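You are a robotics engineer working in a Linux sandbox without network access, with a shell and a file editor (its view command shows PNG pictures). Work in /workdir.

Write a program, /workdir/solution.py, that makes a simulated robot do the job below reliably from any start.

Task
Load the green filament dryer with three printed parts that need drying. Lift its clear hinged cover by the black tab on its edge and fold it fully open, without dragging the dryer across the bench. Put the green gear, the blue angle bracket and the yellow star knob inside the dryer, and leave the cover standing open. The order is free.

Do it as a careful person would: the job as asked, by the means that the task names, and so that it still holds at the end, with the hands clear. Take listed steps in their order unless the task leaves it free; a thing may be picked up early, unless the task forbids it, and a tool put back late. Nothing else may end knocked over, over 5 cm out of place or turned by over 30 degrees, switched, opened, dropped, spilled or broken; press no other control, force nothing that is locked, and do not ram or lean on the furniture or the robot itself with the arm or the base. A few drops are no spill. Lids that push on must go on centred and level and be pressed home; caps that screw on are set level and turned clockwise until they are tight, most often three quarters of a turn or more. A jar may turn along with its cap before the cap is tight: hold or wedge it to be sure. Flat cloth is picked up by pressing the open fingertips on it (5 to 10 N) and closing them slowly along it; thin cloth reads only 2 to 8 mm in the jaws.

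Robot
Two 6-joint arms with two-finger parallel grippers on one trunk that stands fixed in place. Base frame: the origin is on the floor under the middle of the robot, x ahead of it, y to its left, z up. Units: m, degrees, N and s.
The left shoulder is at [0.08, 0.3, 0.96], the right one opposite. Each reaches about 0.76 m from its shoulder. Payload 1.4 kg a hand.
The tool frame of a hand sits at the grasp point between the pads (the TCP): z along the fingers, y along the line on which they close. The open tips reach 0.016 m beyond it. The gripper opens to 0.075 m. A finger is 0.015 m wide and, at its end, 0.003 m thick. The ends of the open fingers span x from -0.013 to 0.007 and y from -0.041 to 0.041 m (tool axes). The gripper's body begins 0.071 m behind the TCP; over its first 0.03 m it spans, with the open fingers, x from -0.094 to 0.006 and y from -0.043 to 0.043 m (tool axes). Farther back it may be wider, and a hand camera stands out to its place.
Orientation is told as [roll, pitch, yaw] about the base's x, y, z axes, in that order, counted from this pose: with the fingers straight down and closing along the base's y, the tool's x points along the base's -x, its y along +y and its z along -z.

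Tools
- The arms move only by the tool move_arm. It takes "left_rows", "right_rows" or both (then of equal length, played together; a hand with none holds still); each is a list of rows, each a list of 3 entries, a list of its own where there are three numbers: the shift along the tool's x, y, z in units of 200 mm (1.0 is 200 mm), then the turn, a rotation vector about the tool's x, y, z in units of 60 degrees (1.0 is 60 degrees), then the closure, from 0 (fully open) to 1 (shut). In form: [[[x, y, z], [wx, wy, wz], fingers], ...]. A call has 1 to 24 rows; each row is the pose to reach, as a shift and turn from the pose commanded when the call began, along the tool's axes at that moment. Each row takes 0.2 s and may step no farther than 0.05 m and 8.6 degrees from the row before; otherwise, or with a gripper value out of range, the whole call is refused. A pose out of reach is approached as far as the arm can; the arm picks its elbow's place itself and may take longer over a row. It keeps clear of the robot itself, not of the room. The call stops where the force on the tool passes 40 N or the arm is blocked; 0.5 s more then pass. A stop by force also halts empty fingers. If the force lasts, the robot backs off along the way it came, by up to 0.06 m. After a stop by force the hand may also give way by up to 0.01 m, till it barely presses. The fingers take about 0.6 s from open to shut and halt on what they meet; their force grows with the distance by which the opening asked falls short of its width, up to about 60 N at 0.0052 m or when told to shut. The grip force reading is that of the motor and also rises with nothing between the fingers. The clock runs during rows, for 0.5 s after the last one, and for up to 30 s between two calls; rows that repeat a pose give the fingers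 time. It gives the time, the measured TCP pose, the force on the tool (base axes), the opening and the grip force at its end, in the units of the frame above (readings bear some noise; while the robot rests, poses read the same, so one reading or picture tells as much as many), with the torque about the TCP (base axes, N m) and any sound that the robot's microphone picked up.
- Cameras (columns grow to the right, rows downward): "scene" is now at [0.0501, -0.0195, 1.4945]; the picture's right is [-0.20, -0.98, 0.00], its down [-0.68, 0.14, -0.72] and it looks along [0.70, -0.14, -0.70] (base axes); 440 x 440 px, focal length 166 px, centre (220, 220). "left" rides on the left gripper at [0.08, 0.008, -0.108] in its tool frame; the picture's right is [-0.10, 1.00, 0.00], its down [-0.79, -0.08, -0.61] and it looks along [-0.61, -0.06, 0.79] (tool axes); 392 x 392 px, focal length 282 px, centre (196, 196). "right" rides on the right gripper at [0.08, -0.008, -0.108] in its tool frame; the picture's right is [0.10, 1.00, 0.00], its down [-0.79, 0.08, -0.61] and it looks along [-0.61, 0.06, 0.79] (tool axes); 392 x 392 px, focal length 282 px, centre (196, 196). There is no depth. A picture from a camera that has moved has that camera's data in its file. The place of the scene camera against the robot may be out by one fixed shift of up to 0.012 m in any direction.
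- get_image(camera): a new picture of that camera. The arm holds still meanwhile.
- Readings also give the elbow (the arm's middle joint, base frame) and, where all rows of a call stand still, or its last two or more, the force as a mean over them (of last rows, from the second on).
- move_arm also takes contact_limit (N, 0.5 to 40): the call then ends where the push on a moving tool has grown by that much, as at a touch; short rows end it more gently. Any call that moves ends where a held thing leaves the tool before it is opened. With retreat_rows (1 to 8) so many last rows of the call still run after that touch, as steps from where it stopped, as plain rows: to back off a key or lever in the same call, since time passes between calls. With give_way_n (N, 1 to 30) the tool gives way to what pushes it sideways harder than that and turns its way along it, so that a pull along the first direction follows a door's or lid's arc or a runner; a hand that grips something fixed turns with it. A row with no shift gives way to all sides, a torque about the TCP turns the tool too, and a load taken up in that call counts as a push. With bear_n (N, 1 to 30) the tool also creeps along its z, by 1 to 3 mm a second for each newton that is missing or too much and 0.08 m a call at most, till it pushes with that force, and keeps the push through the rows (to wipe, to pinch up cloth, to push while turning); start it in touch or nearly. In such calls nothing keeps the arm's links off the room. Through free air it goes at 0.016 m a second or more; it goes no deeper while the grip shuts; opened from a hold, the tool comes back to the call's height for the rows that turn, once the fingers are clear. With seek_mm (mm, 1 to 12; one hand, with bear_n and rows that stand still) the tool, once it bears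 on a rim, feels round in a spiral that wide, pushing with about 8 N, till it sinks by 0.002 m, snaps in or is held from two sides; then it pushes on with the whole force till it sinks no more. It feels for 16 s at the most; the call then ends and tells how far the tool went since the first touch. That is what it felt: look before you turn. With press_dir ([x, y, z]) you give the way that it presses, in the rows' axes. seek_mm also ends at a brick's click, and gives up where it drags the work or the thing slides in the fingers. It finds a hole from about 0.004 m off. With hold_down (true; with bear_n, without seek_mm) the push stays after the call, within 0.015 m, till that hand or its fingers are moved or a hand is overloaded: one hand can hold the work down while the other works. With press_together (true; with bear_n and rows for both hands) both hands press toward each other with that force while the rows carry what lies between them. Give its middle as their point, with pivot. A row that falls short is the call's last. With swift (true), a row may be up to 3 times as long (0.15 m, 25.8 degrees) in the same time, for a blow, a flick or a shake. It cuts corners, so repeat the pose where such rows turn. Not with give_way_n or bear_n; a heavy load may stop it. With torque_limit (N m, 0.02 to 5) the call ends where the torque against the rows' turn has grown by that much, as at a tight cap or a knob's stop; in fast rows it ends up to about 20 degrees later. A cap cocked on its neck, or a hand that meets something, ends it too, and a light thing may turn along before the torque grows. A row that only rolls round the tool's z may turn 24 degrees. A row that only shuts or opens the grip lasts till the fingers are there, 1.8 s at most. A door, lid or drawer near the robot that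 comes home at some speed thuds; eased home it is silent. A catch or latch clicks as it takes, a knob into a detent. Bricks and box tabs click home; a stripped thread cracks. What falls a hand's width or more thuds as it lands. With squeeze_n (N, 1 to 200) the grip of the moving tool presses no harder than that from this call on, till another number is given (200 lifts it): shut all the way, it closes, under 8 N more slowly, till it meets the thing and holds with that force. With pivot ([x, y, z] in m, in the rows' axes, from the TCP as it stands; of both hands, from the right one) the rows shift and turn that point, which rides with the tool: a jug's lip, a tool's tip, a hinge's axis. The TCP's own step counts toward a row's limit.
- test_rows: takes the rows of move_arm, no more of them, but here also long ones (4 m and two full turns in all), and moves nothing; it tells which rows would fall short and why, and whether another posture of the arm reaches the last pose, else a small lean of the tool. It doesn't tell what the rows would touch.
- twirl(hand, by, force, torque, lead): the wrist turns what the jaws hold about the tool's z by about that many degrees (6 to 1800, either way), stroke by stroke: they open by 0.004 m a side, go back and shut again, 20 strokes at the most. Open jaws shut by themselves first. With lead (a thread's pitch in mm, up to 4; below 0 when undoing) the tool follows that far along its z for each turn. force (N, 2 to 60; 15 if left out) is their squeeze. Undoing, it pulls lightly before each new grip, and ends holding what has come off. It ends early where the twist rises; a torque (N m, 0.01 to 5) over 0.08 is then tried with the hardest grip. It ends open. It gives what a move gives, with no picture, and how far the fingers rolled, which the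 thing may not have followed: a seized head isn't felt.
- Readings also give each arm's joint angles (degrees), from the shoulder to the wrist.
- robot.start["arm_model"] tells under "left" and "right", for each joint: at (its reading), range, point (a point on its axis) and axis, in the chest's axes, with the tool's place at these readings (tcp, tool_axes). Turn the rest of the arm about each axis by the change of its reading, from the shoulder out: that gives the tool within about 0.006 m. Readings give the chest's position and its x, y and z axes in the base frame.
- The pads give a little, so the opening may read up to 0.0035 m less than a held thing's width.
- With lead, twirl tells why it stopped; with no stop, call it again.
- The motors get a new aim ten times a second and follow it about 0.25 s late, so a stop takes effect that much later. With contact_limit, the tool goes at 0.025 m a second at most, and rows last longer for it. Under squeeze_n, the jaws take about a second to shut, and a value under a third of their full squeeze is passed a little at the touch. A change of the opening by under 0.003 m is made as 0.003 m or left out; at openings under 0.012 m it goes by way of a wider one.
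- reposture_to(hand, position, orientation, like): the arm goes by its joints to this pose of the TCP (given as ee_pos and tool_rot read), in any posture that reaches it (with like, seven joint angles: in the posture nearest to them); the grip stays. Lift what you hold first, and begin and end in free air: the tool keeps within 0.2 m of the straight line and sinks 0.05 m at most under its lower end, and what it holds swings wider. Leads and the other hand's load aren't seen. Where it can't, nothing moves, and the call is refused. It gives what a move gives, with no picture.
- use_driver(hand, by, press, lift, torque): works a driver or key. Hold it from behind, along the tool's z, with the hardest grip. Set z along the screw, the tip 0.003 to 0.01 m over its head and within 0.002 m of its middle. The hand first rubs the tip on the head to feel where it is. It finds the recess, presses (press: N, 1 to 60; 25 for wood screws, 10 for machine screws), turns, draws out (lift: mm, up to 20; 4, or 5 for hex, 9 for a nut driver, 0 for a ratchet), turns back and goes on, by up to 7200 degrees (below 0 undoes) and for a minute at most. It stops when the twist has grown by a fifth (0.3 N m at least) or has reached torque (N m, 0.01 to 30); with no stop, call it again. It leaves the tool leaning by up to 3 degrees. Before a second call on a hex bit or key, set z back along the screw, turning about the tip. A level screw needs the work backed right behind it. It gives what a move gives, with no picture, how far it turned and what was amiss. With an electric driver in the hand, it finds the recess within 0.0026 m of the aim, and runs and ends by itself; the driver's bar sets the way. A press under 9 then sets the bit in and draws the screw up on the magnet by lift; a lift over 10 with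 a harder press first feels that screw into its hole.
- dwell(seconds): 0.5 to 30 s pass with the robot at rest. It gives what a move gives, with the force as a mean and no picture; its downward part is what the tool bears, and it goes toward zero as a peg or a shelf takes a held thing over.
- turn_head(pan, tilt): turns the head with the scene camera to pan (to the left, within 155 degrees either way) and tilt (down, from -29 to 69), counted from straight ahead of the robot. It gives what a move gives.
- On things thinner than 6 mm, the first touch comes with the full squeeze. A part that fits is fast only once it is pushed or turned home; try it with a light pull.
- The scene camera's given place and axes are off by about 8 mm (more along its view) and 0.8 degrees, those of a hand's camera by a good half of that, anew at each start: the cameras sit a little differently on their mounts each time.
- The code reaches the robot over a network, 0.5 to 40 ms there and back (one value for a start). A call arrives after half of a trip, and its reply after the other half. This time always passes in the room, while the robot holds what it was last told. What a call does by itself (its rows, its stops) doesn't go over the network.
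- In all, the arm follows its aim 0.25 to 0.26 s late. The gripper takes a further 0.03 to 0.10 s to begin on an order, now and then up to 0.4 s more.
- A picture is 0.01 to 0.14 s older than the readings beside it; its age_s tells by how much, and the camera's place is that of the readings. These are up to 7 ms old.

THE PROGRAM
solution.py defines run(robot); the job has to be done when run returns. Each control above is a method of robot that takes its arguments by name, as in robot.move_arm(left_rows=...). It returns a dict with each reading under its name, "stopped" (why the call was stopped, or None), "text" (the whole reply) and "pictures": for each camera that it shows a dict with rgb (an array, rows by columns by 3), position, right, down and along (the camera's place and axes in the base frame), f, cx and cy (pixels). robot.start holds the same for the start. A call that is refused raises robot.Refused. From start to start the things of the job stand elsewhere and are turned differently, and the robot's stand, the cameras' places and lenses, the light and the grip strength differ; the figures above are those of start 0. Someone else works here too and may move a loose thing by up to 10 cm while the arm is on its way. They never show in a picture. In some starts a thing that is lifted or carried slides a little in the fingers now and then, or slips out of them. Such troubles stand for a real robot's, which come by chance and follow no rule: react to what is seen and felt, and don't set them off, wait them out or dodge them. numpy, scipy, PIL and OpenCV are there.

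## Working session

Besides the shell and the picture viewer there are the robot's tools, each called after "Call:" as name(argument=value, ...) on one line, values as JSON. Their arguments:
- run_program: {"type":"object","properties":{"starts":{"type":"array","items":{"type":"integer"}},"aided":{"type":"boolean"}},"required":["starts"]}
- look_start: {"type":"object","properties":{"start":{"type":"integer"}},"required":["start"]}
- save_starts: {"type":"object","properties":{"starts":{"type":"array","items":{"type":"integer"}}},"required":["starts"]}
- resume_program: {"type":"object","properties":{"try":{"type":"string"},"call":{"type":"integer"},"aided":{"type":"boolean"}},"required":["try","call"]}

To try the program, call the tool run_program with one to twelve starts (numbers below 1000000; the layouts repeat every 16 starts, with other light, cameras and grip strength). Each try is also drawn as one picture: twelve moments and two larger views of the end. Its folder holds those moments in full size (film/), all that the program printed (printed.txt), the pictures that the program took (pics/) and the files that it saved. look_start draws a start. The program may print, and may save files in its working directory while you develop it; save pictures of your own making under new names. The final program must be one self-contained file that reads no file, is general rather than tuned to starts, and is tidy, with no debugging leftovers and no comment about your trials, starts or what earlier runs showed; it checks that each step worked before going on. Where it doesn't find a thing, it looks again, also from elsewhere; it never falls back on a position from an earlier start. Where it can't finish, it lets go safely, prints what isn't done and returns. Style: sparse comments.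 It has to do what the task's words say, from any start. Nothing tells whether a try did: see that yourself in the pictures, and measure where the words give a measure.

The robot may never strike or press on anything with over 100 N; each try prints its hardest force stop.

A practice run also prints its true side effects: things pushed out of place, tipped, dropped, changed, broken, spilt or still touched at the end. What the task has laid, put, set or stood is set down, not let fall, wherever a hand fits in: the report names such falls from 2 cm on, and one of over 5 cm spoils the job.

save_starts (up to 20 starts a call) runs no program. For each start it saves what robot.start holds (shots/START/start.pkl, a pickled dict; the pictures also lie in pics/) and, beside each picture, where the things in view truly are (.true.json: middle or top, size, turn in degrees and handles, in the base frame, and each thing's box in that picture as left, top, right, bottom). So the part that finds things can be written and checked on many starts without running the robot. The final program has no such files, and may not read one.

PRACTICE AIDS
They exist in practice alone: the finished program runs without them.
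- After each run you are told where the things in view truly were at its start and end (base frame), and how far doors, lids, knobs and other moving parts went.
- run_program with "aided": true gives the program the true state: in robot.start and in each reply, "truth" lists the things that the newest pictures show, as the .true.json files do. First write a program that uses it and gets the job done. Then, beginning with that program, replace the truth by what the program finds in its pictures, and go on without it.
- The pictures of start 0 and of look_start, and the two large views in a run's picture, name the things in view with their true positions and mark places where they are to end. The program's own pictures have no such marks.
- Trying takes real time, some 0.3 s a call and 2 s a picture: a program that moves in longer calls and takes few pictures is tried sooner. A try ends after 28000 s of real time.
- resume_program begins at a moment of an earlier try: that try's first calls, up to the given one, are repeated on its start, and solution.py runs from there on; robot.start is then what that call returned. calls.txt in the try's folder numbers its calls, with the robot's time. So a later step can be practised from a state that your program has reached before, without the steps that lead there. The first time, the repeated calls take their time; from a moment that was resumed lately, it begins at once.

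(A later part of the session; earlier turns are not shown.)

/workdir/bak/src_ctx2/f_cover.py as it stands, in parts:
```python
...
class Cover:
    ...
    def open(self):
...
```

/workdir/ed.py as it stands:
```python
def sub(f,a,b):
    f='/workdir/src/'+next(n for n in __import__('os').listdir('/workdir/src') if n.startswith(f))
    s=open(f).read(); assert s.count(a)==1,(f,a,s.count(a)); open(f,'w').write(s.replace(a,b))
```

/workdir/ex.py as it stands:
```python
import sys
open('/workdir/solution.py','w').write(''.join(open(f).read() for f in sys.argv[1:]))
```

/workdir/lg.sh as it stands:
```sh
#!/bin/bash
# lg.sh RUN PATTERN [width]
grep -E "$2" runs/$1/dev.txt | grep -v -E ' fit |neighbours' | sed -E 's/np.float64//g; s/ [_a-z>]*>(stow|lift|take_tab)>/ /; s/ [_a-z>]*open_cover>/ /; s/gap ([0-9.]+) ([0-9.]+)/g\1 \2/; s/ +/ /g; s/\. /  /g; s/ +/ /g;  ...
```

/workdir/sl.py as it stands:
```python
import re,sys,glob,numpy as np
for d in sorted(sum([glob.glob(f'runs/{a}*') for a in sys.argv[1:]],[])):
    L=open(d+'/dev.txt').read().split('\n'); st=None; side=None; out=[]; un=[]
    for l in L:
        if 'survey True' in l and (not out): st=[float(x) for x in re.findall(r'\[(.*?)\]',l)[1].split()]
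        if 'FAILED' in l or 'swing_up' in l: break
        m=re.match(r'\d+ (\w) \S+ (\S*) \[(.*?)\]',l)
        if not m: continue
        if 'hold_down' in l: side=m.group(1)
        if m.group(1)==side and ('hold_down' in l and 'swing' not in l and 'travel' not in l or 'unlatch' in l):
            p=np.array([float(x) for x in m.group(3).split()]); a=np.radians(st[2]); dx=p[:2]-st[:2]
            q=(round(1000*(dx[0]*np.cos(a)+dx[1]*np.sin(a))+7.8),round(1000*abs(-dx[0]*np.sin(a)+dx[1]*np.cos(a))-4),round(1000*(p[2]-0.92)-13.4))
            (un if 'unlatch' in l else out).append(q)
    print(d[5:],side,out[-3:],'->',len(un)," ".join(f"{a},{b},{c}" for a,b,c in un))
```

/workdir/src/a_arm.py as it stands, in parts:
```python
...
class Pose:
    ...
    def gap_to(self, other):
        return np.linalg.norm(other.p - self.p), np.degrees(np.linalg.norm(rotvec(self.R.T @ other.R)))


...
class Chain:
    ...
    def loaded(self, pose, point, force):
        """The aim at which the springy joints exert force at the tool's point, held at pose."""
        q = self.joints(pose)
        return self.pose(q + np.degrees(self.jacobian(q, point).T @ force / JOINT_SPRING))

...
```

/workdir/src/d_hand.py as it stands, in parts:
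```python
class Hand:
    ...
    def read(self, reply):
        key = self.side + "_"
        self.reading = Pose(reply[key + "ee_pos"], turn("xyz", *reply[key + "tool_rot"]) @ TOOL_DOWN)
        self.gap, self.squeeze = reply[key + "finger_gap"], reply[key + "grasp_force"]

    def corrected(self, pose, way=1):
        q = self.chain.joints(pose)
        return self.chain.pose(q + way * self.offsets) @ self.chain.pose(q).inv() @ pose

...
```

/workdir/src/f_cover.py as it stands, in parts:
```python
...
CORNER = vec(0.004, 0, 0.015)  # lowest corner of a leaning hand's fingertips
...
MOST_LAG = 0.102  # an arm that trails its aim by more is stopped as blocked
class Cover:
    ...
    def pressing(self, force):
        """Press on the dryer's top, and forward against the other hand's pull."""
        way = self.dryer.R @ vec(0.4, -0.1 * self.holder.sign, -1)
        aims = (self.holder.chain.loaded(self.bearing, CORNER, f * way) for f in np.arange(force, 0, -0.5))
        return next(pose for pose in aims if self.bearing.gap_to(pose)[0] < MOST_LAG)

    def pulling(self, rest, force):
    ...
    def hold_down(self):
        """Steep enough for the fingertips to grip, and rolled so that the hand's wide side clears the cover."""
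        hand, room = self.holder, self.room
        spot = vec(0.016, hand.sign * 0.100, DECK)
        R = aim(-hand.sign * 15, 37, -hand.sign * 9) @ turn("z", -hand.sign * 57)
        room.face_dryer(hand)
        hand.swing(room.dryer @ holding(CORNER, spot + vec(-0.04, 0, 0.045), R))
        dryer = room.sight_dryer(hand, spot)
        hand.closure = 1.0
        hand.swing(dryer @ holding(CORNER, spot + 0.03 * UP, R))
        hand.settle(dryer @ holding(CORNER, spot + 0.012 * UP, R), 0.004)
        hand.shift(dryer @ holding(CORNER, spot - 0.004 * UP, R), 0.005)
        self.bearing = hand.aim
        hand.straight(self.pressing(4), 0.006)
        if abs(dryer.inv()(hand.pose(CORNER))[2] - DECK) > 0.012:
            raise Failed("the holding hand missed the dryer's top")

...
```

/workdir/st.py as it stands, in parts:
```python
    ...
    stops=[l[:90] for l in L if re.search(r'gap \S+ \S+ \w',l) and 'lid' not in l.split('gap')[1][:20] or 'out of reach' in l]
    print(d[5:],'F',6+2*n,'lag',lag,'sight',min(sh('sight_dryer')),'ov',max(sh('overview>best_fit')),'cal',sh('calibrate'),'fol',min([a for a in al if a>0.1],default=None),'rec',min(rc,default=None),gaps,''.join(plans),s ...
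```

```bash
cd /workdir && python3 sl.py 027; python3 st.py 027 | cut -c1-200; for s in 7 8 14; do ./lg.sh 027_start$s 'swing_up|stays|fold|back_off' 130; echo; done
```

```text
027_start14 r [(20, 103, 10), (20, 103, 1), (21, 104, 0)] -> 7 25,109,0 25,109,-1 26,110,-1 26,111,-1 27,112,-2 27,112,-3 27,112,-3
027_start7 l [(19, 102, 9), (21, 101, 2), (21, 103, 1)] -> 9 22,103,0 22,103,0 21,103,0 21,103,-1 21,103,-1 21,103,-1 21,103,-1 21,104,-4 21,105,-6
027_start8 l [(19, 104, 11), (21, 102, 2), (22, 103, 1)] -> 6 28,110,1 28,110,1 28,110,0 28,110,0 28,110,-1 28,110,-2
027_start14 F 20 lag [67, 104] sight 0.54 ov 0.82 cal [0.88, 0.85] fol None rec None []  ['54 l 82.3 _run>open_cover>withdraw>back_off [0.774 0.153 1.201] e [0. 0. 0.] F [-4.  1.  2']
027_start7 F 24 lag [83, 85] sight 0.49 ov 0.86 cal [0.78, 0.92] fol None rec None []  ['58 r 87.1 _run>open_cover>withdraw>back_off [ 0.738 -0.031  1.2  ] e [0. 0. 0.] F [-1.  0.']
027_start8 F 18 lag [62, 66] sight 0.45 ov 0.97 cal [0.89, 0.85] fol None rec None []  []
41 r 55.3 swing_up [0.461 0.01 1.035] e [ 3 0 10] F [-5 -6 -2] g0.056 26.9 lid 21.1
41 l 55.3 swing_up [0.445 0.119 0.933] e [ 12 -14 39] F [-6 4 10] g0.0 40.0 lid 21.1
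43 r 63.2 swing_up [ 0.682 -0.023 1.194] e [-3 -6 4] F [-7 -4 -1] g0.056 25.5 lid 80.3
44 r 64.0 swing_up [ 0.682 -0.025 1.194] e [-2 -2 1] F [6 6 4] g0.056 25.7 lid 80.3
45 r 66.4 stays_short>grip [ 0.682 -0.023 1.194] e [-3 -0 0] F [-0 -1 0] g0.0748 0.1 lid 80.3
47 r 70.1 stays_short>grip [ 0.682 -0.023 1.194] e [-3 -0 -0] F [ 0 0 -1] g0.056 11.0 lid 80.3
48 r 71.3 stays_short>grip [ 0.682 -0.023 1.194] e [-3 -0 -0] F [-0 1 0] g0.0752 0.0 lid 80.3
49 r 72.2 back_off [ 0.683 -0.023 1.208] e [-2 -0 2] F [-13 -7 -4] g0.0752 0.1 lid 80.3
50 r 73.6 back_off [ 0.634 -0.015 1.212] e [ 4 1 -6] F [8 6 2] g0.0752 0.0 lid 80.3
51 r 77.3 fold_back>grip [ 0.633 -0.016 1.21 ] e [ 3 0 -8] F [-0 -1 -1] g0.0 30.9 lid 80.3
52 r 78.9 fold_back [ 0.645 -0.018 1.173] e [ 3 1 -9] F [5 3 2] g0.0 31.3 lid 80.3
53 r 79.9 fold_back>settle>shift [ 0.654 -0.023 1.203] e [-4 0 9] F [-9 -4 -3] g0.0 31.1 lid 80.3
54 r 80.9 fold_back>settle>shift [ 0.662 -0.021 1.18 ] e [-3 1 3] F [-4 -2 -1] g0.0 31.0 lid 80.5
55 r 81.6 fold_back>settle>shift [ 0.662 -0.022 1.182] e [-2 1 -0] F [-1 1 -0] g0.0 30.8 lid 80.6
56 r 82.4 fold_back>settle>shift [ 0.662 -0.022 1.182] e [-1 1 -4] F [-3 -2 -1] g0.0 31.1 lid 80.6
57 r 86.2 fold_back [ 0.74 -0.03 1.194] e [-2 1 7] F [-5 -2 -1] g0.0 31.1
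58 r 87.1 withdraw>back_off [ 0.738 -0.031 1.2 ] e [0 0 0] F [-1 0 0] g0.0 31.3 [('right hand out of reach, approached as far as t
59 r 88.5 withdraw>back_off [ 0.689 -0.025 1.197] e [ 5 -1 -15] F [9 3 2] g0.0 31.0
61 l 90.8 withdraw>back_off [0.442 0.119 0.937] e [-3 0 -7] F [-0 -0 -4] g0.0 39.7
62 l 92.4 withdraw>back_off [0.393 0.126 0.991] e [3 0 1] F [ 4 -1 -0] g0.0 40.2

33 r 49.1 swing_up [0.432 0.009 0.986] e [1 0 9] F [-5 -4 -2] g0.0559 26.9 lid 9.6
33 l 49.1 swing_up [0.415 0.114 0.934] e [20 -9 36] F [-1 1 11] g0.0 41.4 lid 9.6
35 r 58.0 swing_up [0.661 0.022 1.193] e [-8 10 1] F [-6 -1 -1] g0.0559 26.3 lid 77.8
36 r 58.8 swing_up [0.667 0.024 1.194] e [-1 2 1] F [-10 -8 -2] g0.0559 26.5 lid 79.3
37 r 59.9 stays_short>grip [0.667 0.023 1.194] e [-2 1 1] F [-4 -2 -2] g0.0747 0.0 lid 79.3
39 r 63.6 stays_short>grip [0.666 0.023 1.196] e [-2 1 3] F [-2 -2 0] g0.0562 12.5 lid 79.1
40 r 64.7 stays_short>grip [0.666 0.023 1.196] e [-2 1 3] F [-3 -3 -0] g0.0751 0.0 lid 79.1
41 r 65.7 back_off [0.666 0.022 1.209] e [-2 1 4] F [4 2 2] g0.0751 0.0 lid 79.1
42 r 67.0 back_off [0.617 0.022 1.212] e [ 3 1 -5] F [8 6 3] g0.0751 0.0 lid 79.1
43 r 71.4 fold_back>grip [0.616 0.022 1.211] e [ 3 0 -6] F [3 2 0] g0.0 10.7 lid 79.1
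44 r 72.7 fold_back [0.628 0.005 1.176] e [ 3 1 -8] F [5 3 2] g0.0 10.3 lid 79.1
45 r 73.8 fold_back>settle>shift [0.638 0.001 1.202] e [-4 -2 7] F [-10 -4 -4] g0.0 10.5 lid 79.1
46 r 74.7 fold_back>settle>shift [0.646 0.005 1.184] e [-3 -1 3] F [-9 -5 -4] g0.0 11.0 lid 79.1
47 r 75.6 fold_back>settle>shift [0.646 0.005 1.186] e [-2 0 1] F [-0 1 -0] g0.0 10.2 lid 79.1
48 r 79.1 fold_back [0.722 0.007 1.185] e [ 1 1 -6] F [1 0 0] g0.0 10.5
49 r 80.2 withdraw>back_off [0.714 0.003 1.224] e [-7 -3 21] F [-5 -2 1] g0.0 10.5
50 r 81.6 withdraw>back_off [0.665 0.002 1.222] e [-1 -3 7] F [3 1 0] g0.0 10.6
52 l 83.9 withdraw>back_off [0.414 0.115 0.939] e [-2 1 -7] F [ 0 -0 -3] g0.0 41.3
53 l 85.5 withdraw>back_off [0.363 0.113 0.992] e [2 0 2] F [ 4 -1 -0] g0.0 41.7

39 l 52.5 swing_up [0.49 0.15 0.997] e [ 0 -0 5] F [-4 2 -1] g0.0559 22.4 lid 12.5
39 r 52.5 swing_up [0.469 0.043 0.932] e [15 20 53] F [-5 -5 9] g0.0 42.7 lid 12.5
41 l 61.0 swing_up [0.718 0.152 1.193] e [-4 2 3] F [-6 2 0] g0.0559 23.2 lid 79.6
42 l 61.7 swing_up [0.719 0.153 1.194] e [-4 1 0] F [-8 2 -3] g0.0559 22.9 lid 79.7
43 l 63.2 stays_short>grip [0.718 0.152 1.194] e [-4 0 0] F [-0 0 0] g0.075 0.0 lid 79.7
45 l 67.0 stays_short>grip [0.719 0.152 1.194] e [-4 0 0] F [-1 0 0] g0.0561 11.3 lid 79.7
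46 l 68.2 stays_short>grip [0.719 0.153 1.194] e [-4 0 0] F [-1 0 -1] g0.075 0.0 lid 79.7
47 l 69.1 back_off [0.718 0.152 1.21 ] e [-4 -0 5] F [-14 5 -4] g0.075 0.0 lid 79.7
48 l 70.4 back_off [0.669 0.152 1.211] e [ 2 -0 -7] F [ 6 -2 1] g0.075 0.1 lid 79.7
49 l 74.9 fold_back>grip [0.669 0.152 1.208] e [ 2 -0 -9] F [ 4 -1 1] g0.0 10.9 lid 79.7
50 l 76.0 fold_back [0.675 0.153 1.182] e [-1 -0 1] F [ 3 -1 2] g0.0 11.7 lid 79.7
51 l 77.0 fold_back>settle>shift [0.692 0.154 1.188] e [-5 0 3] F [-8 2 -3] g0.0 12.0 lid 79.7
52 l 77.7 fold_back>settle>shift [0.696 0.153 1.186] e [-4 -0 3] F [-6 1 -3] g0.0 11.7 lid 79.7
53 l 81.4 fold_back [0.774 0.151 1.199] e [-3 -1 10] F [-4 0 0] g0.0 11.3
54 l 82.3 withdraw>back_off [0.774 0.153 1.201] e [0 0 0] F [-4 1 2] g0.0 11.2 [('left hand out of reach, approached as far as the
55 l 83.7 withdraw>back_off [0.724 0.153 1.199] e [ 5 -0 -14] F [ 6 0 -0] g0.0 11.4
57 r 86.1 withdraw>back_off [0.467 0.041 0.936] e [-2 -1 -9] F [-2 -1 -3] g0.0 43.2
58 r 87.6 withdraw>back_off [0.419 0.043 0.988] e [ 5 1 -1] F [7 4 2] g0.0 42.7
```

View /workdir/runs/027_start14/film.png

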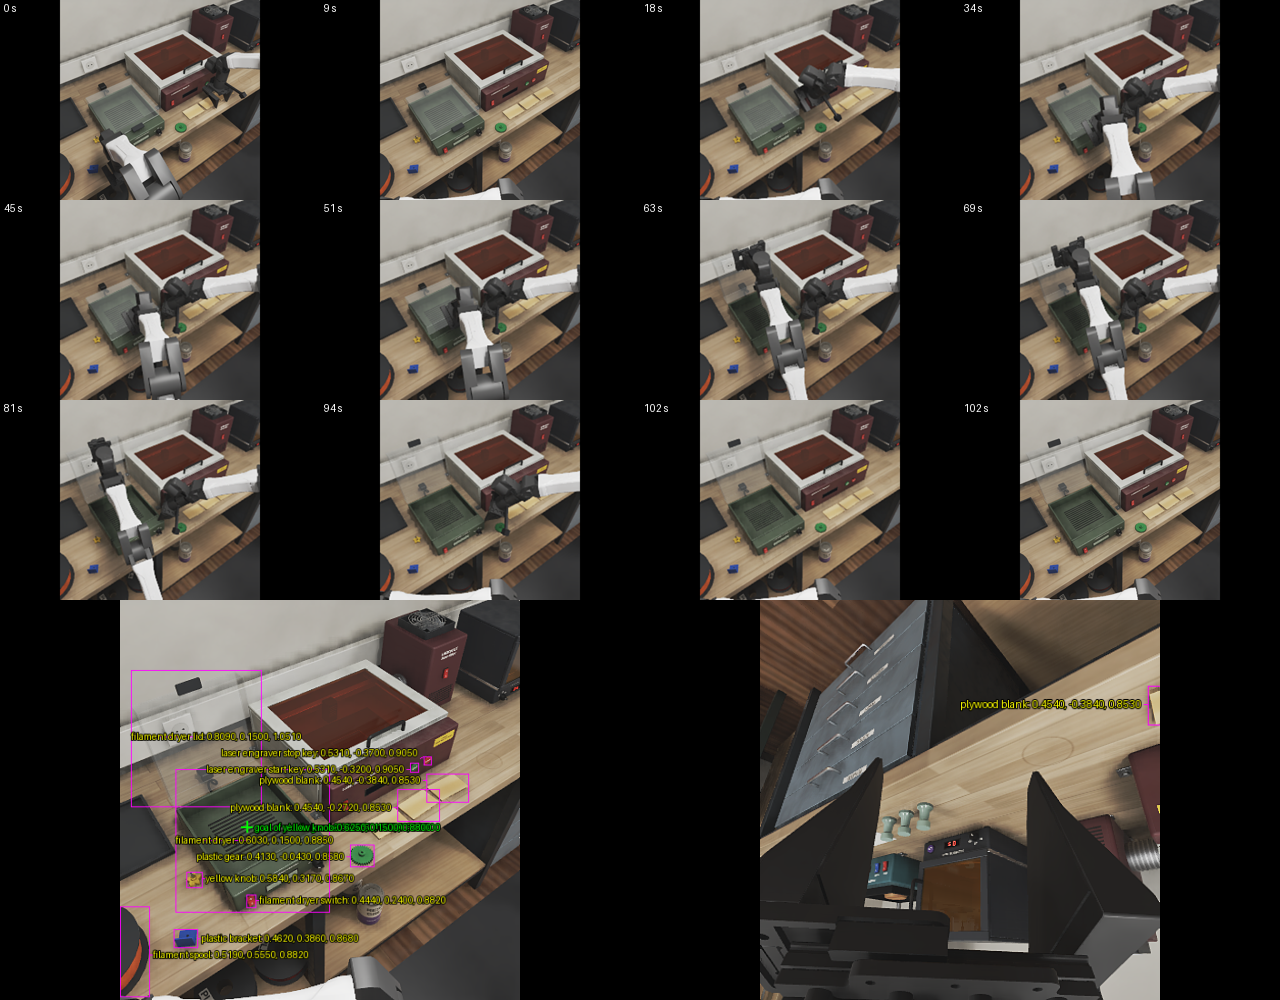

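```bash
cd /workdir && python3 - <<'EOF'
from ed import sub
sub('f','''        aims = (self.holder.chain.loaded(self.bearing, CORNER, f * way) for f in np.arange(force, 0, -0.5))
        return next(pose for pose in aims if self.bearing.gap_to(pose)[0] < MOST_LAG)
''','''        rest = self.holder.corrected(self.bearing)
        aims = (self.holder.chain.loaded(rest, CORNER, f * way) for f in np.arange(force, 0, -0.5))
        return next(pose for pose in aims if rest.gap_to(pose)[0] < MOST_LAG)
''')
sub('f','self.bearing = hand.aim','self.bearing = hand.command')
s=open('st.py').read()
s=s.replace("min(sh('sight_dryer'))","np.max(np.reshape(sh('sight_dryer'),(-1,2)),1).tolist()")
open('st.py','w').write(s)
EOF
python3 st.py 027 | cut -c1-120; grep sight_dryer runs/027_start8/dev.txt | cut -c1-12; python3 - <<'EOF'
import cv2,numpy as np,glob,re
L=[int(l.split()[1]) for l in open('/workdir/runs/027_start8/dev.txt') if 'sight_dryer' in l][::2]
ims=[cv2.resize(cv2.imread(f'/workdir/runs/027_start8/fit{n:03d}.jpg'),(500,500)) for n in L[1:]]
cv2.imwrite('/workdir/pics/m.png',np.hstack(ims))
EOF
```

```text
027_start14 F 20 lag [67, 104] sight [0.79, 0.74, 0.77, 0.87, 0.88] ov 0.82 cal [0.88, 0.85] fol None rec None []  ['54 
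027_start7 F 24 lag [83, 85] sight [0.86, 0.69, 0.78, 0.85, 0.91] ov 0.86 cal [0.78, 0.92] fol None rec None []  ['58 r 
027_start8 F 18 lag [62, 66] sight [0.82, 0.74, 0.83, 0.88, 0.9] ov 0.97 cal [0.89, 0.85] fol None rec None []  []
   fit 26 en
   fit 27 en
   fit 28 _r
   fit 29 _r
   fit 30 pe
   fit 31 pe
   fit 32 _r
   fit 33 _r
   fit 34 _r
   fit 35 _r
```

View /workdir/pics/m.png

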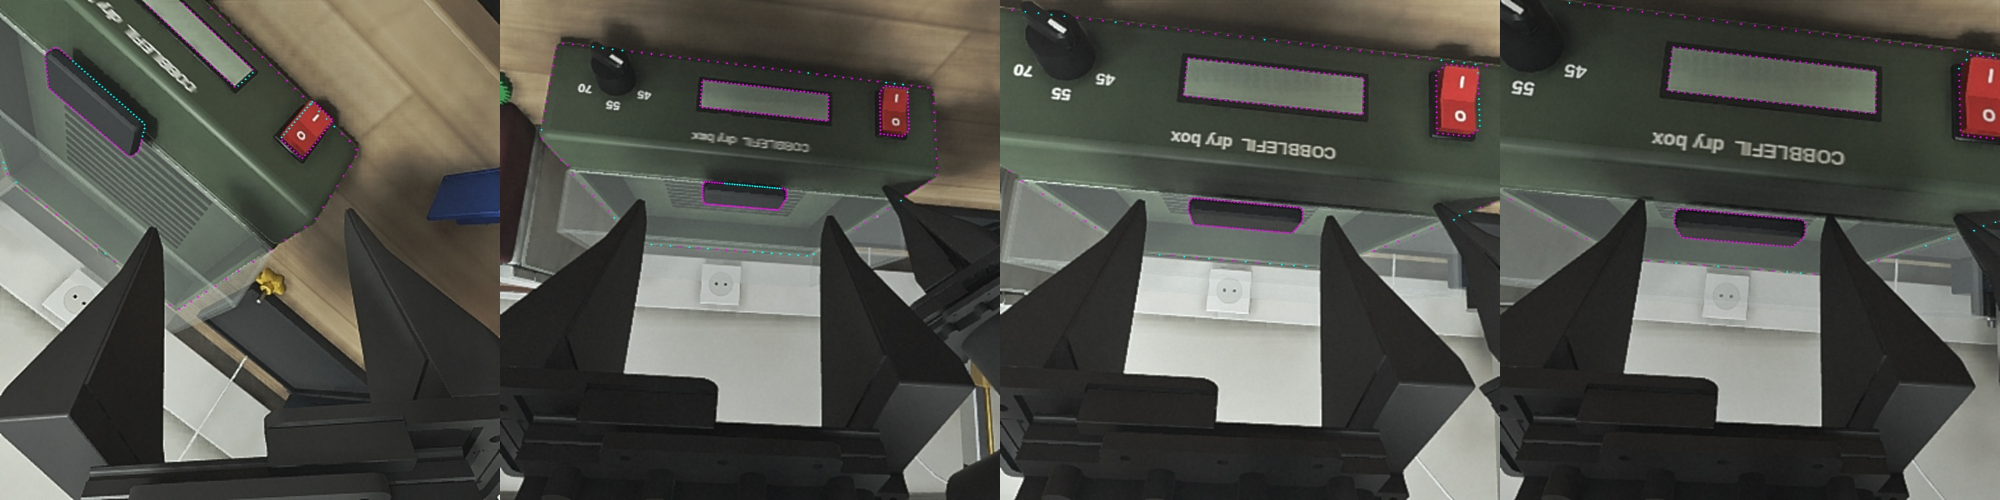

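```bash
cd /workdir && cp -r src bak/src_r028 && python3 ex.py src/*.py dev.py && python3 -m py_compile solution.py
```

```text
(no output)
```

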